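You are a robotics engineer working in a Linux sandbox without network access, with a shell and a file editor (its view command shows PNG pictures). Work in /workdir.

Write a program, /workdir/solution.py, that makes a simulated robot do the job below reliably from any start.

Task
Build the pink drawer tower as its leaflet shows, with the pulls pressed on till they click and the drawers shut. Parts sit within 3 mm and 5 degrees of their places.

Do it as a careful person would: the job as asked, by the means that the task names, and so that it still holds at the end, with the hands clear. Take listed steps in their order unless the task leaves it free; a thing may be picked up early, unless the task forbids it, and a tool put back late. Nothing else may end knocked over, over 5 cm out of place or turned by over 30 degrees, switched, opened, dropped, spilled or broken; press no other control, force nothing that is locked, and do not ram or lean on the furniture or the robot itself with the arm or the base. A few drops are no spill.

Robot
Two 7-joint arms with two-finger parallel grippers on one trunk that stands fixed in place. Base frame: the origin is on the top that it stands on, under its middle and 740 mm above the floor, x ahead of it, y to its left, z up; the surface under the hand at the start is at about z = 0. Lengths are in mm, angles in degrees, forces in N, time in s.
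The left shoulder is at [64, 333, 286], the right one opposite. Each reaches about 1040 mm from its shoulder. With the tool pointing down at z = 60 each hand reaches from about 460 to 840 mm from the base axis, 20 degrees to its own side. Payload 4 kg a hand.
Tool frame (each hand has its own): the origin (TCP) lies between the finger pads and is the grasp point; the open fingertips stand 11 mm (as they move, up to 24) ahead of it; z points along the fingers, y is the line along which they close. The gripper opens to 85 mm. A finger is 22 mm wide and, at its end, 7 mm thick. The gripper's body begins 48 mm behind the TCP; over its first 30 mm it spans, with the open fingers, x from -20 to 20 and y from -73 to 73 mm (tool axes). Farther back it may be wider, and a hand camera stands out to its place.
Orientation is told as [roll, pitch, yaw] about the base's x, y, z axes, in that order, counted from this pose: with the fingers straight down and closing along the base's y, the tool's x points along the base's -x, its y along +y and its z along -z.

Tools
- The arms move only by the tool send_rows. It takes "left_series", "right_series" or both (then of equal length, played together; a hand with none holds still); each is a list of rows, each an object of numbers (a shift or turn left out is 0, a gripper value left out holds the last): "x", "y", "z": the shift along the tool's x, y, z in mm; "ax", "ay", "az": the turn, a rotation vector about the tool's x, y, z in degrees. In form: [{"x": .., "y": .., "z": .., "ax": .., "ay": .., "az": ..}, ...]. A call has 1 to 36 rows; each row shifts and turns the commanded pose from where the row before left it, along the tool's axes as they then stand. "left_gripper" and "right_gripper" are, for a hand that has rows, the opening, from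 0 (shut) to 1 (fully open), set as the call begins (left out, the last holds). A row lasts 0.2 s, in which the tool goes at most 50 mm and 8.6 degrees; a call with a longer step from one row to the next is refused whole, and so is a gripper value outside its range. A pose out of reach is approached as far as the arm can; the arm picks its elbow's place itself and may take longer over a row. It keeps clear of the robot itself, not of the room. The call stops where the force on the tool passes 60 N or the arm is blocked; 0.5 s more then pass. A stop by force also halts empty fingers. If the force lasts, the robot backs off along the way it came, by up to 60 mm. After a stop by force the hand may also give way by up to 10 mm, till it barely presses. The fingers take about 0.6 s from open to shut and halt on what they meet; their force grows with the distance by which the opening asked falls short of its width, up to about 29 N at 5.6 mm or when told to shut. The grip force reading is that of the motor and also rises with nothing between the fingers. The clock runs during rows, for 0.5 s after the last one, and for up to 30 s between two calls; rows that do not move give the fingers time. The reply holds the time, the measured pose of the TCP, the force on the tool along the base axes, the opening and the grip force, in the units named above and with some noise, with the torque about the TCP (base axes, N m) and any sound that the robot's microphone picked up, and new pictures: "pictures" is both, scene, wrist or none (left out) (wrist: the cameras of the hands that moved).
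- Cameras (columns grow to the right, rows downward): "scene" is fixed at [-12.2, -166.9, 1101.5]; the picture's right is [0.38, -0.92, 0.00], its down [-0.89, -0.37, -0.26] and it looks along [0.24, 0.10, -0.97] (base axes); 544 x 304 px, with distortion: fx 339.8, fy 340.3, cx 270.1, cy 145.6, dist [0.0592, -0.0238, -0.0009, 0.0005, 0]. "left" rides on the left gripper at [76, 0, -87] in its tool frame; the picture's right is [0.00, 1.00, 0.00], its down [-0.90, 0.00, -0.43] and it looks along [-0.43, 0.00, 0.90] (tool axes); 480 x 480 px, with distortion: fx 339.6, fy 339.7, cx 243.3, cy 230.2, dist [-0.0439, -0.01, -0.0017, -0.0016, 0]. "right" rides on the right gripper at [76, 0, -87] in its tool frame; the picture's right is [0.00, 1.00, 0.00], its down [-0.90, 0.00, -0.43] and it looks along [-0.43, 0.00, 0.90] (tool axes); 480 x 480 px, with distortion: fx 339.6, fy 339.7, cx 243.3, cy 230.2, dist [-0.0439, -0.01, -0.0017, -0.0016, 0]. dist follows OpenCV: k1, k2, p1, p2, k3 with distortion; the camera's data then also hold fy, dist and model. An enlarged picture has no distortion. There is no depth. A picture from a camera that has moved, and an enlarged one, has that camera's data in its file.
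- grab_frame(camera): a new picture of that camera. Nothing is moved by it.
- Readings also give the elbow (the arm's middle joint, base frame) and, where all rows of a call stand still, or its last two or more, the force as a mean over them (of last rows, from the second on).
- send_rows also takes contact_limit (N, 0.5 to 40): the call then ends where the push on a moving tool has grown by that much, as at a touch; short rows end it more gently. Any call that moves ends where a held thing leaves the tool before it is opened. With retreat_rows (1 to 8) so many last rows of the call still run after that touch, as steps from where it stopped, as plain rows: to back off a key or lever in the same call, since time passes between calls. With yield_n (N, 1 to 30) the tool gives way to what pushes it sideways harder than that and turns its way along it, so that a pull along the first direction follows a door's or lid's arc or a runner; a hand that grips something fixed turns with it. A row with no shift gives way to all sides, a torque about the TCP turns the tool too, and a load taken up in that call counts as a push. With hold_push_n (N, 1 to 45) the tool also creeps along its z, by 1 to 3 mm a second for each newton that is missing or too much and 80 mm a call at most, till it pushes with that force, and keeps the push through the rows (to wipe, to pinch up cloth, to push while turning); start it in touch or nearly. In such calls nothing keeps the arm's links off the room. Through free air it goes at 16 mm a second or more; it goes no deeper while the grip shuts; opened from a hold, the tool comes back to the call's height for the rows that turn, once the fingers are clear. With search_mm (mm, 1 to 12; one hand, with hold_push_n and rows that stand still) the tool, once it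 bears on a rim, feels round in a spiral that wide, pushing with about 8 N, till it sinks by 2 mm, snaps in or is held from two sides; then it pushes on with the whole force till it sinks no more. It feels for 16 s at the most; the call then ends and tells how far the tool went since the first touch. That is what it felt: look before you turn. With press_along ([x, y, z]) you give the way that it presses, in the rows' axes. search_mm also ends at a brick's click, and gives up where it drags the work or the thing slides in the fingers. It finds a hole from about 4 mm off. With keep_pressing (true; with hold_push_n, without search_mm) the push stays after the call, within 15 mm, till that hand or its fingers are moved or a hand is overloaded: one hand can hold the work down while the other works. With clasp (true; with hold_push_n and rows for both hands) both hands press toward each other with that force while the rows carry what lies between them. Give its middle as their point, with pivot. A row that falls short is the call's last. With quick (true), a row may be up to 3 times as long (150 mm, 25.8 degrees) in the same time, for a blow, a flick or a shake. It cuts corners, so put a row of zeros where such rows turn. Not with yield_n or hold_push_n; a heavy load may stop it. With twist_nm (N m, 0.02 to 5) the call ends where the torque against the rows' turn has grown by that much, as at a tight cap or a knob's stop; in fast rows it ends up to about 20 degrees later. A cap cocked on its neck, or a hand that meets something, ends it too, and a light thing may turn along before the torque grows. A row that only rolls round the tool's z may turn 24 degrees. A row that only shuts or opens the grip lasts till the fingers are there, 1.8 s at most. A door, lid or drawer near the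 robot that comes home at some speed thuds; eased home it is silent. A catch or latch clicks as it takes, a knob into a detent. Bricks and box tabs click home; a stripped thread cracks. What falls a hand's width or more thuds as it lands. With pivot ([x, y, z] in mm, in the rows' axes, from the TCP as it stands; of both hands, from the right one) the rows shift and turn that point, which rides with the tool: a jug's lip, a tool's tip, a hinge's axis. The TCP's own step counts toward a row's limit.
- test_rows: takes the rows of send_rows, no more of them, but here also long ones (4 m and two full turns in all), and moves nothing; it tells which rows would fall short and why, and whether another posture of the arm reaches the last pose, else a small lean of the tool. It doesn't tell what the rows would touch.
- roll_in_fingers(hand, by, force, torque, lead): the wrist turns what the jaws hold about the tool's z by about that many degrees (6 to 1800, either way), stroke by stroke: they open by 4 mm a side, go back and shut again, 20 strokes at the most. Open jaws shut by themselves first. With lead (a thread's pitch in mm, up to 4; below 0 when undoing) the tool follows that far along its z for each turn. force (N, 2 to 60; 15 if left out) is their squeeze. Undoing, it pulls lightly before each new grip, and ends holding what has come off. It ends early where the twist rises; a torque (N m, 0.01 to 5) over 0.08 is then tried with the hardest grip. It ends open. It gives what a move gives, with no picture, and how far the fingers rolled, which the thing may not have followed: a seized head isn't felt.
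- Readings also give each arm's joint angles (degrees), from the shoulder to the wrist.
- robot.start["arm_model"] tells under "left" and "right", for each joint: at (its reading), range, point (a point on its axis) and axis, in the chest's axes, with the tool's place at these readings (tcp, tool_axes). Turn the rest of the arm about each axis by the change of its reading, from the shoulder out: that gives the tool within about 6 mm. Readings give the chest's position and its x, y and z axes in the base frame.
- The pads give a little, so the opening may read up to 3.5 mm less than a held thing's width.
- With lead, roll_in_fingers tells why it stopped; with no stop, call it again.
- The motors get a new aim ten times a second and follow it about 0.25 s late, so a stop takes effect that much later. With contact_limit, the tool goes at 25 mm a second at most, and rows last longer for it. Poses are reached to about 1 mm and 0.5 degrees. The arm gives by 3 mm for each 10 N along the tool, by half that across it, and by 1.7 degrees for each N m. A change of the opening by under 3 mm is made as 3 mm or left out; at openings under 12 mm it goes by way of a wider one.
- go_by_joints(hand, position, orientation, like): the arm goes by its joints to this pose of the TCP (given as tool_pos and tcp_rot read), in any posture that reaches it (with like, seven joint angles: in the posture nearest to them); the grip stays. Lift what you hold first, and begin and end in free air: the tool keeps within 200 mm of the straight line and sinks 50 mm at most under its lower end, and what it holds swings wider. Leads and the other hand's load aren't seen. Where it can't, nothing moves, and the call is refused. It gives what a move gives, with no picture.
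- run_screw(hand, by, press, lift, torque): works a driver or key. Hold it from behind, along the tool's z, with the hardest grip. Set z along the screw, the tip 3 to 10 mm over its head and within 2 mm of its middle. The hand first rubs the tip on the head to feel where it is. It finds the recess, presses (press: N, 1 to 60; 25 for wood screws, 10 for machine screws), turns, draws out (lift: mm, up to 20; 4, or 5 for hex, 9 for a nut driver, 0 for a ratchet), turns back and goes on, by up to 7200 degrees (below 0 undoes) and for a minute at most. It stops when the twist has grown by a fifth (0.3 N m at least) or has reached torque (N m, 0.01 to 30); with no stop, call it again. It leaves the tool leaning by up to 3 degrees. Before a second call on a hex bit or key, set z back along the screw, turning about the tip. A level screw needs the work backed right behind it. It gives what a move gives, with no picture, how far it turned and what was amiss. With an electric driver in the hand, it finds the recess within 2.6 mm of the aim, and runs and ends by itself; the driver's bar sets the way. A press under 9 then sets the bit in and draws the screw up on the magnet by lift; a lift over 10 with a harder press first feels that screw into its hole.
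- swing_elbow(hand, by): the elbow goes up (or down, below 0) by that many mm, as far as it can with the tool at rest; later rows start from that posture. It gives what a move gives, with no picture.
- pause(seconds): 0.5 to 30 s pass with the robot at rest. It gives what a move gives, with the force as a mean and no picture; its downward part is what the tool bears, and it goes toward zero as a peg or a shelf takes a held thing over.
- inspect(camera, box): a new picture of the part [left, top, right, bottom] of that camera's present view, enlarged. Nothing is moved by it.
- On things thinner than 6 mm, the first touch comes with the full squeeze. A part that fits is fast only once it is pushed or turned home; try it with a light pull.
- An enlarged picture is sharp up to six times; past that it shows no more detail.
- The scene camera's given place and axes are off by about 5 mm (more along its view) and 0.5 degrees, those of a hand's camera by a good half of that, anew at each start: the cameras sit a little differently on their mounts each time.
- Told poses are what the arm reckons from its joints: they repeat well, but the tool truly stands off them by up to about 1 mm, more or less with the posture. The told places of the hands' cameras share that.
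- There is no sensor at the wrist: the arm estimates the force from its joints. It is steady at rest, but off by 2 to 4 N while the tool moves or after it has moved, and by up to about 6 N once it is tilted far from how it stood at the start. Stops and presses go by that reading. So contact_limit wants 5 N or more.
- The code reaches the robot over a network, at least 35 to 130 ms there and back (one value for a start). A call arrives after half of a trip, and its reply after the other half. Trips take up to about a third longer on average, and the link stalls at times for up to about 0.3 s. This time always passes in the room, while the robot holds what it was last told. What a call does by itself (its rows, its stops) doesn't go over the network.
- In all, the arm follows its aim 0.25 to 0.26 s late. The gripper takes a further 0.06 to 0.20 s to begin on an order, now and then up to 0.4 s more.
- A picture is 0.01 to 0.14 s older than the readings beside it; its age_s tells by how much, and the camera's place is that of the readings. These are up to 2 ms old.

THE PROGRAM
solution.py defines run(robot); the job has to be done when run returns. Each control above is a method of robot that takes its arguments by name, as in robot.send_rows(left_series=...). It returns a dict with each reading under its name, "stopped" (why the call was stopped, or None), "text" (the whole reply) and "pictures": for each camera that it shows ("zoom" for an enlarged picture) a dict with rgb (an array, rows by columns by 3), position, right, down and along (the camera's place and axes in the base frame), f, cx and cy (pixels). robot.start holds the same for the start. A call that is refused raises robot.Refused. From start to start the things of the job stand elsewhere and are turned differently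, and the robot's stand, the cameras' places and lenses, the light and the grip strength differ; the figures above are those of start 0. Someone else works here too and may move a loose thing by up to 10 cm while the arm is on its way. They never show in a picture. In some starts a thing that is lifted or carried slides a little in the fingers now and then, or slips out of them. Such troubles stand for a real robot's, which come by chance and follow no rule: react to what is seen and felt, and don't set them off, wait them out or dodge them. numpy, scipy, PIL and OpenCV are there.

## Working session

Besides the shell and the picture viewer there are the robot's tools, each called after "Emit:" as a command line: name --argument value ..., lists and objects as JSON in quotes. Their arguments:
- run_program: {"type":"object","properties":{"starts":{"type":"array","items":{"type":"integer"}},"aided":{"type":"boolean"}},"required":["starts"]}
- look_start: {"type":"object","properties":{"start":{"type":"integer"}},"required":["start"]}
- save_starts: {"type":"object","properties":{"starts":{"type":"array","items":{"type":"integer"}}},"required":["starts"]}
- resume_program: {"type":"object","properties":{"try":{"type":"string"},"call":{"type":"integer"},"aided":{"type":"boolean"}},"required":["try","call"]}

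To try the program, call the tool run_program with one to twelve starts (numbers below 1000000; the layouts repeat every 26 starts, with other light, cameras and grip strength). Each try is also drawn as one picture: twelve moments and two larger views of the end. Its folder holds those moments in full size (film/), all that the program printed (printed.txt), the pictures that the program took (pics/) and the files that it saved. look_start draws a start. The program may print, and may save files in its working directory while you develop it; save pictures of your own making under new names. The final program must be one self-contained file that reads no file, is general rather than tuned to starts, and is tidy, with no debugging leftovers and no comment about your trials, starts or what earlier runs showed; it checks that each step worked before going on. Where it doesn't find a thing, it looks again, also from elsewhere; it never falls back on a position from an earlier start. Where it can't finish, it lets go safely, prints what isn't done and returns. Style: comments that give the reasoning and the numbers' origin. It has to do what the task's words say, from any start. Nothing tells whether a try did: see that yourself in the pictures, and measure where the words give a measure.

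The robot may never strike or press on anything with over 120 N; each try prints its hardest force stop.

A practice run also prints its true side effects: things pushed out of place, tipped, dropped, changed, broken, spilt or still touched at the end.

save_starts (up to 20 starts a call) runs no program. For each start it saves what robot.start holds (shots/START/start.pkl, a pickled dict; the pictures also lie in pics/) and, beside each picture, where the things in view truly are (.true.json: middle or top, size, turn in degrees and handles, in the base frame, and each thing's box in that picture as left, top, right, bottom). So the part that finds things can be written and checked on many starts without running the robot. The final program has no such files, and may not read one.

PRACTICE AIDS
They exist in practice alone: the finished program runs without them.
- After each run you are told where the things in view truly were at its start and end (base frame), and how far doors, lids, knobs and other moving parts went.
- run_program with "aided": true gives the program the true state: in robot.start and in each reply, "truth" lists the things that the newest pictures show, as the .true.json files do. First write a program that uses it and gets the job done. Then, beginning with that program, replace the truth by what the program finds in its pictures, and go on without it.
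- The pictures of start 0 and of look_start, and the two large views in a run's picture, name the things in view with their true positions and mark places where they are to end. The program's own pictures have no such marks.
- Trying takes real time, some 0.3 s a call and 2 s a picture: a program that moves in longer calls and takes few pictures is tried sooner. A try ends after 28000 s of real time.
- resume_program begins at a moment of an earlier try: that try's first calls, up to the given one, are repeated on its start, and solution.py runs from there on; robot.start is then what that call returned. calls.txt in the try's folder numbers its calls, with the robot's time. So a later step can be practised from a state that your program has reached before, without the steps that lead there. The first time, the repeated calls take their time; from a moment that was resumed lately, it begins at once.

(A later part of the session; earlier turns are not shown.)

```bash
cd /workdir && sed -n 420,860p solution.py
```

```text
        return np.all((uv >= margin) & (uv <= self.size - 1 - margin), axis=-1)

    def ray(self, uv):
        K = np.array([[self.f[0], 0, self.centre[0]], [0, self.f[1], self.centre[1]], [0, 0, 1]])
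        xy = cv2.undistortPoints(np.reshape(uv, (-1, 1, 2)).astype(float), K, self.dist).reshape(np.shape(uv))
        return unit(np.concatenate([xy, np.ones(xy.shape[:-1] + (1,))], -1) @ self.pose[:3, :3].T)

    def on_level(self, uv, z):
        ray, eye = self.ray(uv), self.pose[:3, 3]
        return eye + ray * ((z - eye[2]) / np.minimum(ray[..., 2:], -1e-3))

    def _kept(self, key, make):
        if key not in self._cache:
            self._cache[key] = make()
        return self._cache[key]

    def logs(self):
        """Logarithms of the colours: shade and exposure then only add a constant."""
        return np.log(cv2.GaussianBlur(self.rgb.astype(np.float32), (0, 0), 0.8) + 6)

    def channels(self):
        """Brightness and two colour differences, in which edges are measured."""
        mix = np.array([[0.33, 0.33, 0.33], [0.5, -1.0, 0.5], [0.7, 0.0, -0.7]], np.float32)
        return self._kept('channels', lambda: self.logs() @ mix.T)

    def tints(self):
        """Redness and blueness, counted from the table's, which takes out the camera's colour cast."""
        def make():
            r, g, b = np.moveaxis(self.logs(), -1, 0)
            tints, wood = np.stack([r - g, b - g], -1), WOOD
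            for reach in (0.16, 0.1):
                table = tints[::4, ::4][(norm(tints[::4, ::4] - wood) < reach) & (g[::4, ::4] > 3.3)]
                if len(table) > 500:
                    wood = np.median(table, axis=0)
            return np.moveaxis(tints - wood, -1, 0)
        return self._kept('tints', make)

    def colour(self, name):
        """How surely each pixel has a colour, from 0 to 1. Counted from the table, white lies at (-0.19, 0.26),
        pink at (0.25, 0.3), or (0.3, 0) where the table lights it, teal beyond (-0.5, 0.2) and yellow beyond (0, -0.45)."""
        def make():
            red, blue = self.tints()
            if name == 'pink':
                return ramp(blue + 0.8 * red, 0.13, 0.25) * ramp(red, -0.12, -0.02)
            if name == 'teal':
                return ramp(red, -0.35, -0.55) * ramp(blue, -0.05, 0.08)
            if name == 'yellow':
                return cv2.dilate(ramp(blue, -0.17, -0.32) * ramp(red, 0.35, 0.22), disc(1))  # glare pales a divider's narrow top
            if name == 'white':
                return ramp(blue, 0.09, 0.18) * ramp(red, 0.0, -0.1) * ramp(red, -0.45, -0.3)
            if name == 'board':
                return ramp(blue, 0.09, 0.05) * ramp(abs(red), 0.2, 0.12)
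            return ramp(abs(blue), 0.13, 0.07) * ramp(abs(red + 0.3 * blue), 0.08, 0.04)
        return self._kept(name, lambda: make().astype(np.float32))

    def open_view(self):
        """1 where no part of the robot stands in the view."""
        def make():
            mask, back = np.ones(self.rgb.shape[:2], np.uint8), inv(self.pose)
            for pose, boxes in self.blinds:
                for box in boxes:
                    local = apply(back @ pose, skin([box], 40))
                    local = local[local[:, 2] > 0.3 * norm(local)]
                    if len(local) > 2:
                        cv2.fillConvexPoly(mask, cv2.convexHull(np.int32(self.pixel(local))), 0)
            return cv2.erode(mask, np.ones((13, 13), np.uint8), borderValue=1).astype(np.float32)
        return self._kept('open', make)

    def shows(self, points, margin=2.0):
        """The pixels of points, and which of them are in plain view."""
        local = apply(inv(self.pose), points)
        uv = self.pixel(local)
        return uv, self.within(uv, margin) & (local[..., 2] > 0) & (sample(self.open_view(), uv) > 0.5)

    def ground(self, level, corner, cells, cell):
        """The pixels of a level grid (rows along y), and a weight that is 1 for a view straight down and 0 for none.
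        Only every fourth cell is worked out; those between follow smoothly."""
        coarse = -(-np.asarray(cells) // 4)
        ticks = [corner[k] + cell * (4 * np.arange(coarse[k]) + 1.5) for k in (0, 1)]
        grid = np.stack(np.meshgrid(*ticks, [level]), -1)[:, :, 0]
        local = apply(inv(self.pose), grid)
        steep = np.maximum(unit(self.pose[:3, 3] - grid)[..., 2], 0) ** 8 * (local[..., 2] > 0.5 * norm(local))
        uv, steep = (cv2.resize(np.float32(a), None, fx=4, fy=4)[:cells[1], :cells[0]] for a in (self.pixel(local), steep))
        return uv, steep * cv2.remap(self.open_view(), uv, None, cv2.INTER_NEAREST)

    def edges(self):
        """How surely each pixel lies on an edge, from 0 to 1, and the direction across that edge."""
        def make():
            gx, gy = (cv2.Sobel(self.channels(), cv2.CV_32F, *d, scale=1 / 8) for d in ((1, 0), (0, 1)))
            xx, yy, xy = dot(gx, gx), dot(gy, gy), dot(gx, gy)
            size = np.sqrt(xx + yy)
            ridge = size >= 0.7 * cv2.dilate(size, np.ones((3, 3), np.uint8))
            return ridge * size / (size + 0.03), 0.5 * np.arctan2(2 * xy, xx - yy)
        return self._kept('edges', make)

    def edge_maps(self, blur):
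        """For 8 directions: how near each pixel is to an edge that runs across that direction."""
        def make():
            strength, across = self.edges()
            reach = cv2.getStructuringElement(cv2.MORPH_ELLIPSE, (2 * blur + 1,) * 2)
            return np.stack([cv2.GaussianBlur(cv2.dilate(strength * np.cos(across - a) ** 8, reach), (0, 0), 0.6 * blur)
                             for a in np.float32(np.arange(8) * np.pi / 8)])
        return self._kept(('edges', blur), make)


def reconcile(pictures, colour, spot, reach):
    """The tool stands up to a millimetre off its reading, differently in each posture. That shows across the plane of two
    lines of sight, where a patch of colour at the `spot` has to begin and end alike in both pictures.
    Their cameras are moved till it does."""
    eyes = [picture.pose[:3, 3] - spot for picture in pictures]
    across, ticks, lags = unit(np.cross(*eyes)), np.arange(-reach, reach, 0.2), np.arange(-15, 16)
    grid = spot + ticks[:, None, None] * across + ticks[::4, None] * unit(eyes[0] - eyes[1])
    widths = (sample(picture.colour(colour), picture.project(grid)).sum(1) for picture in pictures)
    first, second = (ndimage.gaussian_filter1d(np.minimum(width, 4), 2, order=1) for width in widths)
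    lag = max(lags, key=lambda k: (0.3 + first @ np.roll(second, k)) * np.exp(-0.5 * (k / 15) ** 2))
    for picture, share in zip(pictures, (-0.1, 0.1)):
        picture.told = shift(*share * lag * across) @ picture.told


def hidden(points, eye, solids, grow=0.0):
    """Which points have one of the solids, (pose, boxes) each, between them and the eye."""
    out = np.zeros(len(points), bool)
    for pose, boxes in solids:
        back = inv(pose)
        start = np.float32(apply(back, points).T[:, None])
        step = np.float32(apply(back, eye)[:, None, None]) - start + np.float32(1e-12)
        a, b = ((np.float32(side.T[..., None]) - start) / step for side in (boxes[:, 0] - grow, boxes[:, 1] + grow))
        enter, leave = np.minimum(a, b).max(0), np.maximum(a, b).min(0)
        out |= ((enter < leave) & (leave > 0) & (enter < 1)).any(0)
    return out


class Outline:
    """The edge points of a group of parts that one picture should show.
    `members` are (shape, pose within the group); `others` are solids that may hide them."""

    def __init__(self, members, pose, picture, others=()):
        self.picture = picture
        eye = picture.pose[:3, 3]
        own = [(pose @ place, shape.boxes) for shape, place in members]
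        found = []
        for shape, place in members:
            e, T = shape.edges, pose @ place
            point, tangent, n1, n2 = apply(T, e[:, :3]), *(e[:, k:k + 3] @ T[:3, :3].T for k in (3, 6, 9))
            view = unit(eye - point)
            f1, f2 = dot(n1, view), dot(n2, view)
            contour = (f1 > 0) != (f2 > 0)
            # On a bevel the contour lies where the view grazes it, and a crease in its middle.
            out = unit(np.where(contour[:, None], n1 * abs(f2)[:, None] + n2 * abs(f1)[:, None], n1 + n2))
            point = point + e[:, 12:13] * (out - (n1 + n2) / (1 + dot(n1, n2))[:, None])
            keep = contour | ((f1 > 0) & (e[:, 13] == 0))
            keep &= picture.within(picture.project(point), 3) & (abs(dot(tangent, view)) < 0.985)
            rows = np.c_[point, tangent, out, contour, e[:, 14] * norm(np.cross(tangent, view)),
                         np.full(len(e), COLOURS.index(shape.colour))]
            found.append(rows[keep])
        rows = np.vstack(found)
        rows = rows[~hidden(rows[:, :3] + 0.5 * rows[:, 6:9], eye, own, -0.1)]
        rows = rows[~hidden(rows[:, :3] + 0.8 * unit(eye - rows[:, :3]), eye, others, 0.2)]
        rows = rows[~hidden(rows[:, :3], eye, picture.blinds, 1.0)]
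        world = rows[:, :3]
        self.points, self.contour, self.length = apply(inv(pose), world), rows[:, 9] > 0, rows[:, 10]
        self.colours = rows[:, 11].astype(int)
        self.uv = picture.project(world)
        along = unit(picture.project(world + 0.1 * rows[:, 3:6]) - self.uv)
        normal = np.c_[along[:, 1], -along[:, 0]]
        outward = dot(picture.project(world + 0.1 * rows[:, 6:9]) - self.uv, normal) >= 0
        self.normal = np.where(outward[:, None], normal, -normal)
        self.scale = picture.f[0] / norm(world - eye)  # pixels to the mm
        # Edges that fall within two pixels of each other share one edge in the picture.
        gaps, reach = np.float32(self.uv[:, None] - self.uv), 2.5 * self.scale
        across, lengthwise = dot(gaps, np.float32(self.normal)), dot(gaps, np.float32(along))
        crowd = (np.exp(-0.125 * across ** 2) * np.maximum(1 - abs(lengthwise) / np.float32(reach), 0)).T @ self.length / 2.5
        self.weight = self.length * np.where(self.contour, 1.0, 0.6) / np.maximum(crowd, 1) ** 1.5
        # Errors of neighbouring points go together: 20 mm of edge count as one reading good to 0.15 mm or half a pixel.
        self.firmness = self.weight / 20 / (0.5 ** 2 + (0.15 * self.scale) ** 2)

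    def colour_at(self, uv):
        """The colour map of each point's own part, at places shaped (..., points, 2)."""
        return sum((self.colours == k) * sample(self.picture.colour(COLOURS[k]), uv) for k in np.unique(self.colours))

    def flow(self, pose, axes):
        """Pixels that each point moves for each of the six small motions in the frame `axes`."""
        local = apply(inv(axes) @ pose, self.points)
        steps = [0 * local] + [e + 0 * local for e in np.eye(3)] + [local @ np.radians(np.cross(e, np.eye(3))) for e in np.eye(3)]
        uv = self.picture.project(apply(axes, local + 0.01 * np.array(steps)))
        return np.moveaxis(uv[1:] - uv[0], 0, -1) / 0.01

    def gradient(self, pose, axes):
        """The same across each point's edge."""
        return np.einsum('nd,ndk->nk', self.normal, self.flow(pose, axes))

    def peaks(self, reach):
        """Offsets along each point's normal, and how much each looks like this edge."""
        steps = np.arange(-reach - 1, reach + 1.01, 0.5)
        uv = self.uv + steps[:, None, None] * self.normal
        side = np.c_[-self.normal[:, 1], self.normal[:, 0]]
        profile = sum(sample(self.picture.channels(), uv + k * side) for k in (-1.5, 0, 1.5)) / 3
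        slope = norm(profile[2:] - profile[:-2])
        left, mid, right = slope[:-2], slope[1:-1], slope[2:]
        offset = steps[2:-2, None] + 0.25 * (left - right) / np.minimum(left - 2 * mid + right, -1e-6)
        uv = uv[2:-2]
        inner, outer = self.colour_at(uv - 2.5 * self.normal), self.colour_at(uv + 2.5 * self.normal)
        # A contour has the part's colour inside and counts more with another outside; a crease has it on both sides.
        # Light from the neighbours tints a part, so the wrong colour only weakens an edge.
        fits = np.where(self.contour, inner * (1 - 0.35 * outer), np.sqrt(inner * outer))
        strength = mid ** 2 / (mid ** 2 + 0.02 ** 2) * (0.6 + 0.4 * mid / (mid + 0.1))  # the grain makes slopes of up to 0.02
        return offset, np.where((mid > left) & (mid >= right), strength * (1 + fits) / 2, 0.0), fits


def sweep(members, pose, pictures, others, axes, spans, count):
    """The best few poses on a grid: `spans` gives (reach, step) for some of the six motions in the frame `axes`."""
    ticks = [np.arange(-int(r / s), int(r / s) + 1) * s for r, s in spans.values()]
    grid = np.array(list(itertools.product(*ticks)))
    score = np.zeros(len(grid))
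    for picture in pictures:
        o = Outline(members, pose, picture, others)
        if len(o.uv) < 8:
            continue
        flow = o.flow(pose, axes)[:, :, list(spans)]
        J = np.einsum('nd,ndk->nk', o.normal, flow) * [s for _, s in spans.values()]
        pixels_a_step, say = np.median(abs(J).sum(1)), leverage(J, o.firmness, 0.1 * np.eye(len(spans)))
        weight = 0.3 * o.weight + 0.7 * say / say.sum() * o.weight.sum()
        maps = picture.edge_maps(int(np.clip(round(0.4 * pixels_a_step), 1, 4)))
        bins = np.round(np.arctan2(o.normal[:, 1], o.normal[:, 0]) / (np.pi / 8)).astype(int) % 8
        aside = np.float32((0.7 * o.scale + 1.5)[:, None] * o.normal)
        for part in np.array_split(np.arange(len(grid)), len(grid) // 300 + 1):
            uv = np.float32(o.uv.ravel() + grid[part] @ flow.reshape(-1, len(spans)).T).reshape(len(part), -1, 2)
            col, row = (np.clip(np.int32(uv[..., k] + 0.5), 0, picture.size[k] - 1) for k in (0, 1))
            inner, outer, edge = o.colour_at(uv - aside), o.colour_at(uv + aside), maps[bins, row, col]
            score[part] += (edge * (1 + inner) / 2 + 0.25 * o.contour * (inner - outer)) @ weight
    peaks = np.flatnonzero(score >= ndimage.maximum_filter(score.reshape([len(t) for t in ticks]), 3).ravel())
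    steps = grid[peaks[np.argsort(-score[peaks])[:count]]] @ np.eye(6)[list(spans)]
    return [tidy(axes @ nudge(six) @ inv(axes) @ pose) for six in steps]


def pull_of_edges(o, width):
    """Each point's offset to its likeliest edge, the trust in it, and how well its colour fits."""
    offset, strength, colour = o.peaks(np.ceil(2.5 * width))
    likely = strength * np.exp(-0.5 * (offset / width) ** 2)
    best = likely.argmax(0), np.arange(len(o.uv))
    return offset[best], likely[best], colour[best]


def leverage(J, weights, stiffness):
    """How much of a pose each edge point decides. The ends of a long thin part are short, but they alone fix it lengthwise."""
    return weights * dot(J @ np.linalg.inv(stiffness + J.T @ (J * weights[:, None])), J)


class Fit:
    """Moves a group of parts from the pose `start` till its edges lie on those of the pictures.
    `spread` is the doubt of `prior` in the six motions of the frame `axes`. Gives the pose, the length of edge that is `seen`,
    the share of it that was found (`match`), the `oddness` of the pose, and a `merit` by which to compare fits."""

    WIDTHS = (3.0, 3.0, 2.0, 2.0, 1.4, 1.0, 1.0, 1.0)  # how many pixels from each point its edge is looked for, round by round

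    def __init__(self, members, prior, pictures, spread, others, axes, start):
        to_axes, self.pose = inv(prior) @ axes, start
        stiffness = np.diag(1 / np.square(spread))
        self.seen = self.match = self.oddness = self.merit = 0.0
        for width in self.WIDTHS:
            here = self.pose @ to_axes
            off, rows, self.pairs = six_of(inv(axes) @ here), [], []
            for o in (Outline(members, self.pose, picture, others) for picture in pictures):
                if len(o.uv):
                    offset, trust, colour = pull_of_edges(o, width)
                    rows.append((o.gradient(self.pose, here), offset, trust, colour, o.weight, o.firmness))
                    self.pairs.append((o, o.uv + offset[:, None] * o.normal, trust * o.firmness))
            if not rows:
                return
            J, offset, trust, colour, weight, firmness = map(np.concatenate, zip(*rows))
            pulls = J.T * trust * firmness
            step = np.linalg.solve(stiffness + pulls @ J, pulls @ offset - stiffness @ off)
            self.pose = tidy(here @ nudge(step) @ inv(to_axes))
        self.seen, say = weight.sum(), leverage(J, 0.5 * firmness, stiffness)
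        share = 0.3 * weight / self.seen + 0.7 * say / say.sum()
        self.match = trust @ share * ramp(colour @ weight / self.seen, 0.05, 0.4)
        self.oddness = off @ stiffness @ off
        self.merit = self.seen * (self.match - 0.25) - 2 * self.oddness


merit = operator.attrgetter('merit')


def best_fit(members, prior, pictures, spread, others, axes, spans, count=3):
    """The best of the fits from a sweep's `count` best poses and, if more than one is asked for, from the prior itself."""
    starts = sweep(members, prior, pictures, others, axes, spans, count) + [prior] * (count > 1)
    fit = max((Fit(members, prior, pictures, spread, others, axes, start) for start in starts), key=merit)
    return fit


def fit_mount(fits):
    """The camera's true place on its mount, and the pose of a plate on the table, from fits of that plate to one picture each,
    with the hand turned different ways. The mount is off by about 4 mm and 0.3 degrees."""
    mount, pose = fits[0].pairs[0][0].picture.mount, fits[0].pose
    stiffness = np.diag(1 / np.square([4, 4, 4, 0.3, 0.3, 0.3, 50, 50, 0.3, 0.1, 0.1, 20]))
    for _ in range(4):
        H, g = stiffness.copy(), -stiffness @ np.r_[six_of(mount), six_of(inv(flat(*pose[:2, 3], 0, yaw_of(pose))) @ pose)]
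        for o, targets, w in (pair for fit in fits for pair in fit.pairs):
            o.picture.mount = mount
            J = np.c_[-o.gradient(pose, o.picture.pose), o.gradient(pose, pose)]
            miss = dot(targets - o.picture.project(apply(pose, o.points)), o.normal)
            H, g = H + J.T @ (J * w[:, None]), g + J.T @ (w * miss)
        step = np.linalg.solve(H, g)
        mount, pose = mount @ nudge(step[:6]), pose @ nudge(step[6:])
    return mount, pose


# ------------------------------------------------------------------ the robot's own shape


def tool_at(heading, pitch):
    """The tool pointing down, its camera on the side away from `heading`; a pitch leans the camera towards the vertical."""
    return turn(Z, heading) @ turn(Y, pitch) @ DOWN


def tip_ahead(opening):
    """How far the fingertips stand ahead of the TCP (found by touching the table)."""
    return float(np.interp(opening, [0, 12, 25, 38, 51, 68, 85], [24.2, 24.5, 24.0, 23.0, 20.8, 16.9, 11.0]))


def finger_boxes(opening, steps=((37, 50, 16), (50, 65, 20), (65, 80, 20), (80, 110, 20)), palm=48):
    """Pads, finger backs, their linkage and the palm, in the tool frame. The linkage comes in `steps`:
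    from and to how far behind the fingertips, and half its thickness. The palm begins `palm` mm behind the TCP."""
    tip, half = tip_ahead(opening), opening / 2
    knuckle, crank = half + 32, 63 + 0.14 * opening
    boxes = []
    for k in (-1, 1):
        boxes += [[[-11, k * half, tip - 38], [11, k * (half + 7.5), tip]],
                  [[-8, k * (half + 7.5), tip - 38], [8, k * (half + 14), tip - 6]]]
        for z0, z1, wide in steps:
            outer = np.interp(z1, [45, 90], [knuckle, crank])
            inner = np.interp(z1, [42, 85], [half, min(half, 6)])
            boxes.append([[-wide, k * inner, tip - z1], [wide, k * outer, tip - z0]])
    boxes.append([[-20, -40, -78], [20, 40, -palm]])
    return np.sort(np.array(boxes, float), axis=1)


def finger_blinds(opening):
    """What of the gripper hides things from its own camera, which sees past the slim outer links and the round palm."""
    return finger_boxes(opening, ((38, 43, 8), (43, 49, 13), (49, 56, 13), (56, 64, 13), (64, 74, 14), (74, 110, 16)), 57)


# The gripper's round body, the hand camera on its bracket, the wrist and the sensor housing on it.
WRIST_BOXES = np.array([[[-38, -27, -150], [38, 27, -78]], [[-27, -38, -150], [27, 38, -78]],
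                        [[30, -17, -130], [98, 17, -78]], [[-46, -46, -350], [46, 46, -150]],
                        [[40, -48, -172], [80, 48, -130]]], float)

# The mast between the arms: its foot, its clamp and its pole, which leans backwards.
MAST_BOXES = np.array([[[-52, -52, 0], [52, 52, 70]], [[-125, -26, 70], [84, 26, 115]],
                       [[-90, -22, 115], [22, 22, 330]], [[-200, -22, 330], [-40, 22, 700]]], float)


class Chain:
    """One arm's joints, to know beforehand what it reaches and where its links go."""

    def __init__(self, model, chest):
        self.at, self.range = np.array(model['at']), np.array(model['range'])
        self.points, self.axes = apply(chest, model['point']), unit(np.array(model['axis']) @ chest[:3, :3].T)
        home = shift(*model['tcp'])
        home[:3, :3] = np.array(model['tool_axes']).T
        self.home = tidy(chest @ home)
        self.handed = np.sign(self.axes[6] @ self.home[:3, 2])  # the arms' joints count opposite ways
        self.shoulder = np.r_[self.points[0, :2], self.points[1, 2]]

    def forward(self, q):
        """For rows of joint angles: the joints' points and axes, and the tool's pose."""
        R, t = np.tile(np.eye(3), (len(q), 1, 1)), np.zeros((len(q), 3))
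        points, axes = [], []
        for point, axis, angle in zip(self.points, self.axes, (q - self.at).T):
            points.append(R @ point + t)
            axes.append(R @ axis)
            R = R @ Rotation.from_rotvec(angle[:, None] * axis, degrees=True).as_matrix()
            t = points[-1] - R @ point
        tool = np.tile(np.eye(4), (len(q), 1, 1))
        tool[:, :3, :3], tool[:, :3, 3] = R @ self.home[:3, :3], R @ self.home[:3, 3] + t
        return np.stack(points, 1), np.stack(axes, 1), tool

    def solve(self, goals):
        """Joint angles with the elbow straight up (joint 3 at 0), and by how many degrees each stays clear of its ends."""
        goals = np.asarray(goals)
        wrist = goals[:, :3, 3] - 310 * goals[:, :3, 2] - self.shoulder
        q = np.tile([0.0, 30, 0, 90, 0, 60, 0], (len(goals), 1))
        q[:, 0] = np.degrees(np.arctan2(wrist[:, 1], wrist[:, 0])) * np.sign(self.axes[0, 2])
        free = [0, 1, 3, 4, 5]
        for _ in range(24):
            points, axes, tool = self.forward(q)
            ahead = tool[:, None, :3, 2]
            miss = np.c_[goals[:, :3, 3] - tool[:, :3, 3], 300 * (goals[:, :3, 2] - tool[:, :3, 2])]
            J = np.concatenate([np.cross(axes, tool[:, None, :3, 3] - points), 300 * np.cross(axes, ahead)], -1)[:, free]
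            step = np.degrees(np.linalg.solve(J @ J.transpose(0, 2, 1) + 50 * np.eye(5), J @ miss[..., None])[..., 0])
            q[:, free] += step * np.minimum(1, 20 / np.maximum(abs(step).max(1, keepdims=True), 1e-9))
            if abs(step).max() < 0.05:
                break
        roll = np.arctan2(dot(np.cross(tool[:, :3, 0], goals[:, :3, 0]), axes[:, 6]), dot(tool[:, :3, 0], goals[:, :3, 0]))
        q[:, 6] = np.degrees(roll)
        return q, np.where(norm(miss) < 3, self.slack(q), -norm(miss))

    def track(self, q, poses):
        """The joint angles at each of the poses, from each row of q on. Rows move the joints as little as can be,
        so the elbow drifts aside as the hand turns."""
        q, out = np.array(q, float, ndmin=2), []
        for pose in poses:
            for _ in range(2):
                points, axes, tool = self.forward(q)
                twist = Rotation.from_matrix(pose[:3, :3] @ tool[:, :3, :3].transpose(0, 2, 1)).as_rotvec()
                miss = np.c_[pose[:3, 3] - tool[:, :3, 3], twist]
                J = np.concatenate([np.cross(axes, tool[:, None, :3, 3] - points), axes], -1).transpose(0, 2, 1)
                q = q + np.degrees(np.linalg.pinv(J) @ miss[..., None])[..., 0]
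            out.append(q)
        return np.stack(out, 1)

    def postures(self, pose):
        """Joint angles for one pose with the elbow straight up, and ever farther to either side."""
        out = [self.solve([pose])[0][0]]
        for side in (-1, 1):
            q = out[0]
            for _ in range(3):
                points, axes, tool = (a[0] for a in self.forward(q[None]))
                J = np.c_[np.cross(axes, tool[:3, 3] - points), axes].T
                idle = np.linalg.svd(J)[2][-1]
                q = self.track(q + 16 * side * idle * np.sign(idle[2]), [pose])[0, 0]
                out.append(q)
        return np.array(out)[[0, 1, 4, 2, 5, 3, 6]]

    def slack(self, q):
        """By how many degrees the joints stay clear of their ends."""
        slack = np.minimum(q - self.range[:, 0], self.range[:, 1] - q)
        slack[:, 3] = np.minimum(slack[:, 3], (q[:, 3] - 12) / 2)  # a stretched elbow has no reach to spare
        slack[:, 5] = np.minimum(slack[:, 5], q[:, 5] - 5)  # and a straight wrist can't turn every way
        return slack.min(1)

    def spine(self, q):
        """Points along the middle of the arm from its foot to its fingers; all of it lies within 55 mm of them."""
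        points, _, tool = self.forward(np.atleast_2d(q))
        hand = [tool[:, :3, :3] @ point + tool[:, :3, 3] for point in ([50, 0, -120], [0, 0, -20])]
        ends = [points[:, 0] * [1, 1, 0]] + [points[:, k] for k in (1, 3, 5, 6)] + hand
        return np.concatenate([np.linspace(a, b, 8, axis=1) for a, b in zip(ends, ends[1:])], 1)

    def polar(self, pose):
        """Bearing from the shoulder, distance from it and height."""
        x, y = pose[:2, 3] - self.shoulder[:2]
```

```bash
cd /workdir && sed -n 860,1280p solution.py
```

```text
        x, y = pose[:2, 3] - self.shoulder[:2]
        return np.array([np.degrees(np.arctan2(y, x)), np.hypot(x, y), pose[2, 3]])

    def at_polar(self, pose, bearing, radius, z):
        pose = pose.copy()
        pose[:3, 3] = apply(flat(*self.shoulder[:2], z, bearing), [radius, 0, 0])
        return pose

    def swing(self, a, b, roll):
        """Poses from a to b round the shoulder; the hand turns the way that the last joint, now at `roll`, allows."""
        q = self.solve([a, b])[0]
        q[0, 6] = roll + wrap(q[0, 6] - roll)
        start, end = self.polar(a), self.polar(b)
        way = np.hypot(np.radians(end[0] - start[0]) * max(start[1], end[1]), norm(end[1:] - start[1:]))
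        turns = abs(q[1] - q[0])
        steps = int(max(way / 30, turns.max() / 8, (turns @ [1, 0, 0, 0, 1, 0, 1] + norm(rotvec(inv(a) @ b))) / 16)) + 1
        shares = np.arange(1, steps) / steps
        tools = self.forward(q[0] + shares[:, None] * (q[1] - q[0]))[2] if steps > 1 else []
        return [self.at_polar(tool, *(start + s * (end - start))) for tool, s in zip(tools, shares)] + [b]


# ------------------------------------------------------------------ moving


class Setback(Exception):
    """A step didn't work out, but may at another try."""


class NoWay(Setback):
    """An arm can't get somewhere; nothing has been touched."""


class Impasse(Exception):
    """The job can't be finished."""


def between(a, b, mm, degrees):
    """Poses on the straight way from a to b (b included), with steps no longer than given."""
    rv = rotvec(inv(a) @ b)
    n = int(max(1, np.ceil(norm(b[:3, 3] - a[:3, 3]) / mm), np.ceil(norm(rv) / degrees)))
    return [shift(*(b[:3, 3] - a[:3, 3]) * k / n) @ a @ turn(rv * k / n) for k in range(1, n + 1)]


class Arm:
    """One arm: its readings, and the pose last commanded, on which rows build."""

    def __init__(self, rig, name):
        self.rig, self.name = rig, name
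        start = rig.robot.start
        chest = shift(*start['chest position'])
        chest[:3, :3] = np.array(start['chest axes']).T
        self.chain = Chain(start['arm_model'][name], chest)
        self.aim, self.mount = self.pose, np.eye(4)
        self.held, self.grasp, self.width = None, None, None  # the part in the hand, its pose there and its width
        self.sample = Picture(start['pictures'][name])
        self.told_camera = inv(self.pose) @ self.sample.told

    def reading(self, key):
        return np.array(self.rig.reply[f'{self.name}_{key}'], float)

    @property
    def pose(self):
        T = shift(*self.reading('tool_pos'))
        T[:3, :3] = Rotation.from_euler('xyz', self.reading('tcp_rot'), degrees=True).as_matrix()
        return T @ DOWN

    @property
    def opening(self):
        return float(self.reading('gripper_width'))

    @property
    def joints(self):
        return self.reading('joint angles')

    @property
    def arrived(self):
        miss = six_of(inv(self.pose) @ self.aim)
        return norm(miss[:3]) < 6.5 and norm(miss[3:]) < 3

    @property
    def camera(self):
        """The camera's pose in the tool frame."""
        return self.told_camera @ self.mount

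    @property
    def points(self):
        """Points on the hand and on what it holds, in the tool frame; an empty hand gets room to open and shut."""
        if self.held:
            return np.vstack([finger_points(self.width), WRIST_POINTS, apply(self.grasp, self.held.shape.edges[::2, :3])])
        return np.vstack([finger_points(14), finger_points(50), finger_points(85), WRIST_POINTS])

    @property
    def air(self):
        """How far to keep over things on the way; a load may have slid down in the fingers."""
        return 28.0 if self.held else 15.0

    def blinds(self, pose, load=True):
        """What of the hand and its load may stand in a camera's view."""
        fingers = [(pose, finger_blinds(self.width if self.held else self.opening))]
        return fingers + [(pose @ self.grasp, self.held.shape.boxes)] if self.held and load else fingers

    def send(self, poses, opening=None, **options):
        """Plays the poses as rows. Returns why the arm stopped, or None."""
        if opening is not None:
            options[f'{self.name}_gripper'] = float(np.clip(opening / 85, 0, 1))
        poses = [p for a, b in zip([self.aim] + poses, poses) for p in between(a, b, 48, 8.4)]
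        for first in range(0, len(poses), 36):
            rows = []
            for pose in poses[first:first + 36]:
                step = np.round(six_of(inv(self.aim) @ pose), 3)
                rows.append(dict(zip(('x', 'y', 'z', 'ax', 'ay', 'az'), map(float, step))))
                self.aim = tidy(self.aim @ nudge(step))
            stopped = self.rig.call('send_rows', **{f'{self.name}_series': rows}, **options)
            if stopped or 'hold_push_n' in options:
                self.aim = self.pose
            if stopped:
                return stopped
        return None

    def line(self, goal, mm=25.0, **options):
        return self.send(between(self.aim, goal, mm, 7.0), **options)

    def slide(self, by, mm=25.0, **options):
        return self.line(shift(*by) @ self.aim, mm, **options)

    def settle(self, goal, mm=0.35, degrees=0.3):
        """The joints have play, so the aim is shifted till the reading meets the goal.
        Returns whether the hand is free; if it stays farther behind than the play allows, it rests on something."""
        limit = min((self.pose - self.aim)[2, 3] + 2.2, 4.0)
        for _ in range(4):
            miss = six_of(inv(self.pose) @ goal)
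            if (self.pose - self.aim)[2, 3] > limit:
                return False
            if norm(miss[:3]) < mm and norm(miss[3:]) < degrees:
                break
            self.send([self.aim @ nudge(0.8 * miss)] * 2)
        return True

    def fingers(self, opening):
        """The fingers need 0.6 s and may start 0.6 s late; the call itself adds 0.5 s."""
        return self.send([self.aim] * 4, opening)

    def let_go(self):
        part, self.held = self.held, None
        part.pose = self.pose @ self.grasp
        return part

    def snap(self, box=None):
        """A picture of the whole view, or an enlarged one of a box in it."""
        robot = self.rig.robot
        if box is None:
            data = robot.grab_frame(camera=self.name)['pictures'][self.name]
        else:
            data = robot.inspect(camera=self.name, box=[int(v) for v in box])['pictures']['zoom']
        picture = Picture(data, self.mount, self.blinds(self.pose) + [self.rig.trunk()])
        picture.arm = self
        return picture

    def foresee(self, pose):
        """What the camera would have in view with the tool at this pose."""
        picture = copy.copy(self.sample)
        picture.told, picture.mount = pose @ self.told_camera, self.mount
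        picture.blinds = self.blinds(pose)
        return picture


class Rig:
    """The robot with its last readings."""

    def __init__(self, robot):
        self.robot, self.reply, self.heard = robot, robot.start, ''
        self.arms = [Arm(self, 'left'), Arm(self, 'right')]

    def trunk(self, berth=0):
        """The mast, and the arms' round feet up to the top of their shoulders, with a `berth` round these."""
        feet = [column(47 + berth, 350, 8) + arm.chain.shoulder * [1, 1, 0] for arm in self.arms]
        return np.eye(4), np.vstack(feet + [MAST_BOXES])

    def call(self, name, **arguments):
        self.reply = getattr(self.robot, name)(**arguments)
        self.heard += str(self.reply.get('heard') or '')
        for arm in self.arms:
            if arm.held and (arm.opening < 0.3 * arm.width or 'left the tool' in str(self.reply['stopped'])):
                arm.aim = arm.pose
                part = arm.let_go()
                part.lost = True
                raise Setback(f'the {part.kind} slipped out of the fingers')
        return self.reply['stopped']

    @property
    def free_arms(self):
        return [arm for arm in self.arms if not arm.held]

    def other(self, arm):
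        return self.arms[arm is self.arms[0]]


# ------------------------------------------------------------------ finding the parts

KIT = dict(base=1, wall=6, drawer=3, pull=3, divider=3, shelf=2, top=1, cup=1)


def lying(kind, rotation):
    """The pose of a part that is turned so and touches the table."""
    return shift(z=-apply(rotation, SHAPES[kind].hull)[:, 2].min()) @ rotation


# The ways in which the parts lie about. Walls stand in a rack 8 mm high and dividers in slots 4 mm above the table.
# A pull leans on its stem (30 degrees follow from its sizes) or stands on its flat back.
RESTS = {kind: [np.eye(4)] for kind in SHAPES}
RESTS.update(wall=[shift(z=8)], divider=[shift(z=4)], pull=[lying('pull', turn(X, a)) for a in (30.4, -90)])

# The ways in which a part can be laid on the bare table to be taken anew.
STOPS = {**RESTS, 'wall': [np.eye(4)], 'divider': [np.eye(4)]}

# More such ways, for a part that has fallen over and takes two quarter turns to set upright.
# Stood on its stem, a pull falls forward.
HALFWAYS = dict(wall=[(Y, 90), (Y, -90)], drawer=[(X, -90)], pull=[(X, 0), (X, 90)], cup=[(X, 90)])

# All ways in which a part may lie after a fall.
FALLS = dict(wall=[(Z, 0), (Y, 90), (Y, -90)], divider=[(Z, 0), (X, 90), (X, -90)], cup=[(X, 90), (X, 180)],
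             drawer=[(Y, 90), (Y, -90), (X, -90), (X, 180)], pull=[(X, 180), (Y, 90), (Y, -90), (X, 90)])
ALL_RESTS = {kind: RESTS[kind] + [lying(kind, turn(*way)) for way in FALLS.get(kind, [])] for kind in SHAPES}


class Part:
    def __init__(self, kind, pose):
        self.kind, self.shape, self.pose = kind, SHAPES[kind], pose
        self.seat = None  # where it is built in
        self.lost = False  # whether its pose is only a guess
        self.match = 0.0  # the share of its edges that the search for it found

    @property
    def members(self):
        return [(self.shape, np.eye(4))]

    @property
    def solid(self):
        return self.pose, self.shape.boxes

    @property
    def middle(self):
        return apply(self.pose, self.shape.middle)

    @property
    def top(self):
        return apply(self.pose, self.shape.hull)[:, 2].max()

    @property
    def bottom(self):
        return apply(self.pose, self.shape.hull)[:, 2].min()

    def lies(self, rests):
        """Whether it lies in one of these ways, and so on no other part."""
        return any(np.all(abs(self.pose[2] - rest[2]) < [0.03, 0.03, 0.03, 1.5]) for rest in rests[self.kind])

    def overlaps(self, other):
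        """Whether the two fill the same space, as two readings of one thing do."""
        return any(np.mean(box_distance(apply(inv(b.pose) @ a.pose, a.shape.edges[::3, :3]), b.shape.bounds[None]) < -0.5) > 0.1
                   for a, b in ((self, other), (other, self))) or norm(self.middle - other.middle) < 10


def as_it_lies(part):
    """The part's pose, turned as it is, with its middle over the origin and touching the table."""
    return shift(*-part.middle[:2], -part.bottom) @ part.pose


def members_of(parts, pose):
    """Parts that move as one, with their places in the frame `pose`."""
    return [(part.shape, inv(pose) @ part.pose) for part in parts]


def steepness(picture, points):
    """The cosine of the angle between the view and the vertical."""
    return unit(picture.pose[:3, 3] - points)[..., 2]


def best_views(pictures, part, count):
    """The pictures that show the part most fully and most steeply."""
    points = apply(part.pose, part.shape.edges[::5, :3])
    worth = np.array([p.shows(points)[1].mean() ** 3 * steepness(p, part.middle) ** 2 for p in pictures])
    return [pictures[k] for k in np.argsort(-worth)[:count] if worth[k] > 0.2]


def plan_view(pictures, colour, level, corner, cells, cell):
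    """A map of a colour at some height, rows along y; the steeper a view, the more it counts."""
    total, weight = np.zeros((2, cells[1], cells[0]), np.float32)
    for picture in pictures:
        uv, shown = picture.ground(level, corner, cells, cell)
        total += shown * cv2.remap(picture.colour(colour), uv, None, cv2.INTER_LINEAR)
        weight += shown
    return total / np.maximum(weight, 1e-3)


def stencil(kind, pose, cell):
    """The part seen from above, counting for it, in a border of 6 mm that counts against it."""
    shape = SHAPES[kind]
    half = int(norm(apply(pose, shape.edges[:, :3])[:, :2]).max() / cell) + 5
    mask = np.zeros((2 * half + 1,) * 2, np.uint8)
    for box in apply(pose, corners(shape.boxes)):
        fill(mask, box[:, :2] / cell + half, 1)
    border = cv2.dilate(mask, disc(6 / cell)) - mask
    return np.float32(mask / mask.sum() - border / border.sum())


def hunches(kind, rest, pictures, low, high, cell=2.0):
    """Poses between the corners low and high at which the kind's colour has its outline, the likeliest first."""
    shape = SHAPES[kind]
    level = np.percentile(apply(rest, shape.edges[:, :3])[:, 2], 60)
    view = plan_view(pictures, shape.colour, level, low, np.int32((high - low) / cell), cell)
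    yaws = np.arange(0, 180, 6) if shape.radius > 35 else [0]
    best, which = np.full(view.shape, -1, np.float32), np.zeros(view.shape)
    for yaw in yaws:
        score = cv2.filter2D(view, -1, stencil(kind, turn(Z, yaw) @ rest, cell), borderType=cv2.BORDER_CONSTANT)
        which[score > best], best = yaw, np.maximum(best, score)
    rows, cols = np.nonzero((best > 0.22) & (best >= ndimage.maximum_filter(best, int(40 / cell))))
    return [flat(low[0] + cell * c, low[1] + cell * r, 0, which[r, c]) @ rest
            for r, c in sorted(zip(rows, cols), key=lambda rc: -best[rc])[:KIT[kind] + 4]]


def levelled(part, rest):
    """The part's pose tipped into a way of resting, with its middle over the same spot."""
    level = turn(Z, yaw_of(part.pose @ inv(rest))) @ rest
    return shift(*(part.middle - apply(level, part.shape.middle))[:2]) @ level


def settled(part, floor=0.0):
    """The pose of the part in the nearest way of resting on the table or on a `floor` over it, unless it leans on something."""
    pose, middle = part.pose, part.shape.middle
    if part.kind == 'pull' and pose[2, 2] > 0.95 and part.bottom < 3:  # it can't stand on its stem
        return levelled(part, RESTS['pull'][0])
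    if part.kind == 'cup' and abs(pose[2, 2]) < 0.98:  # a cup may be rolled at will, so its x is made level
        pose = pose @ turn(Z, np.degrees(np.arctan2(-pose[2, 0], pose[2, 1])))
    rests = [shift(z=z) @ rest for rest in ALL_RESTS[part.kind] for z in (0, floor)]
    for rest in sorted(rests, key=lambda r: abs(apply(r, middle)[2] - part.middle[2])):
        if rest[2, :3] @ pose[2, :3] > np.cos(np.radians(6)) and abs(apply(rest, middle)[2] - part.middle[2]) < 4:
            return levelled(Part(part.kind, pose), rest)
    return shift(z=-part.bottom * (part.bottom < 3)) @ pose


def fit_resting(part, pictures, others=(), reach=6.0, angle=4.0, play=(0.05, 0.05), count=1):
    """Fits a part that has kept its way of lying, but for the `play` in its height and its tilt."""
    step, prior = max(1.5, reach / 8), settled(part)
    spans = {0: (reach, step), 1: (reach, step)}
    if play[0] > 2:
        spans[2] = (2 * play[0], play[0] / 2)
    if part.kind != 'cup' or abs(prior[2, 2]) < 0.98:
        spans[5] = (angle, max(70 / part.shape.radius, angle / 12))
    axes = shift(*apply(prior, part.shape.middle))
    return best_fit(part.members, prior, pictures, (20, 20, play[0], play[1], play[1], 20), others, axes, spans, count)


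def turnings(part):
    """The part's pose turned in all ways that look alike from above."""
    upright = part.pose[2, 2] > 0.98 and part.kind != 'pull'
    pivot, ends = (part.pose[:3, 3], [0]) if upright else (part.middle, [0, 180])
    yaws = dict(wall=ends, divider=[0], cup=ends, pull=range(0, 360, 45)).get(part.kind, range(0, 360, 90))
    return [Part(part.kind, shift(*pivot) @ turn(Z, yaw) @ shift(*-pivot) @ part.pose) for yaw in yaws]


def right_way_up(pose, pictures):
    """The pose of a fallen divider, turned over if need be. Only its lower corners tell, which are cut off:
    in a picture they fall 1.7 mm short of a true corner, while the upper ones lose 0.7 mm to the blur."""
    u, v = np.meshgrid(*[np.arange(-5, 3, 0.15)] * 2)
    cut_on_top = 0.0
    for picture, end, side in itertools.product(pictures, (-1, 1), (-1, 1)):
        uv, shown = picture.shows(apply(pose, np.stack([end * (34.5 + u), 0 * u, 12.5 + side * (12.5 + v)], -1)))
        blue = sample(picture.tints()[1], uv)
        on = blue < min(0.5 * np.median(blue[:10, :10]), -0.1)
        if shown.all() and on[:10, :10].all() and not on[-1, -1]:
            cut_on_top += side * np.clip(u[on].max() + v[on].max() - (u + v)[on].max() - 1.2, -0.5, 0.5)
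    return pose @ shift(z=25) @ turn(X, 180) if cut_on_top > 0 else pose


def wood_around(part, picture):
    """How much of what surrounds the part in a picture is wood. The leaflets' prints of parts are surrounded by paper."""
    uv, shown = picture.shows(np.c_[circle(*part.middle[:2], part.shape.radius + 10, 48), np.zeros(48)])
    return sample(picture.colour('board'), uv[shown]).mean() if shown.any() else 0.0


def confirm(part, pictures, doubt):
    """Moves a hunch onto the part and gives the merit of that; 0 if the pictures don't bear it out."""
    views, angle = best_views(pictures, part, 3), 24 if part.kind == 'pull' else 4
    if not views or np.mean([wood_around(part, view) for view in views]) < 0.25:
        return 0
    fits = [max((fit_resting(p, views[:1], reach=6 + part.shape.radius / 8, angle=angle) for p in turnings(part)), key=merit)]
    if fits[0].match < 0.33:
        return 0
    part.pose = fits[0].pose
    # The cameras' mounts may be off, so each picture gets a fit of its own. A print on a leaflet
    # stands higher than the table, so that the views disagree on its place.
    fits += [fit_resting(part, [view], reach=doubt) for view in views[1:]]
    agree = [norm(apply(f.pose, part.shape.middle) - part.middle) < doubt + 2 for f in fits]
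    part.match = np.mean(np.multiply(agree, [f.match for f in fits]))
    return np.mean(np.multiply(agree, [merit(f) for f in fits])) if part.match > 0.3 else 0


def search(kinds, pictures, known, doubt=6.0, rests=RESTS):
    """Parts of these kinds that the pictures show besides the known ones, no more than the kit has."""
    spots = np.array([p.on_level(p.size * [0.5, 0.35], 0)[:2] for p in pictures])
    low, high = np.maximum(spots.min(0) - 220, [-40, -1000]), spots.max(0) + 220
    guesses = [Part(kind, pose) for kind in kinds for rest in rests[kind] for pose in hunches(kind, rest, pictures, low, high)]
    guesses = [(confirm(part, pictures, doubt), part) for part in guesses if not any(map(part.overlaps, known))]
    found = []
    for worth, part in sorted(guesses, key=lambda g: -g[0]):
        wanted = sum(p.kind == part.kind for p in known + found) < KIT[part.kind]
        if worth > 0 and wanted and not any(map(part.overlaps, known + found)):
            found.append(part)
    return found


def find_board(dividers, pictures):
    """The board has the table's colour, so it is looked for by its edges, round the dividers that stand in it."""
    middle = np.mean([d.pose[:3, 3] for d in dividers], axis=0)
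    boards = [Part('board', flat(*middle[:2], 0, yaw_of(dividers[0].pose) + yaw)) for yaw in (0, 180)]
    fits = [fit_resting(board, best_views(pictures, board, 3), [d.solid for d in dividers]) for board in boards]
    return Part('board', max(fits, key=merit).pose)


# ------------------------------------------------------------------ what stands where
# The hands come and go from above, so a map of heights tells all that they may meet.
```

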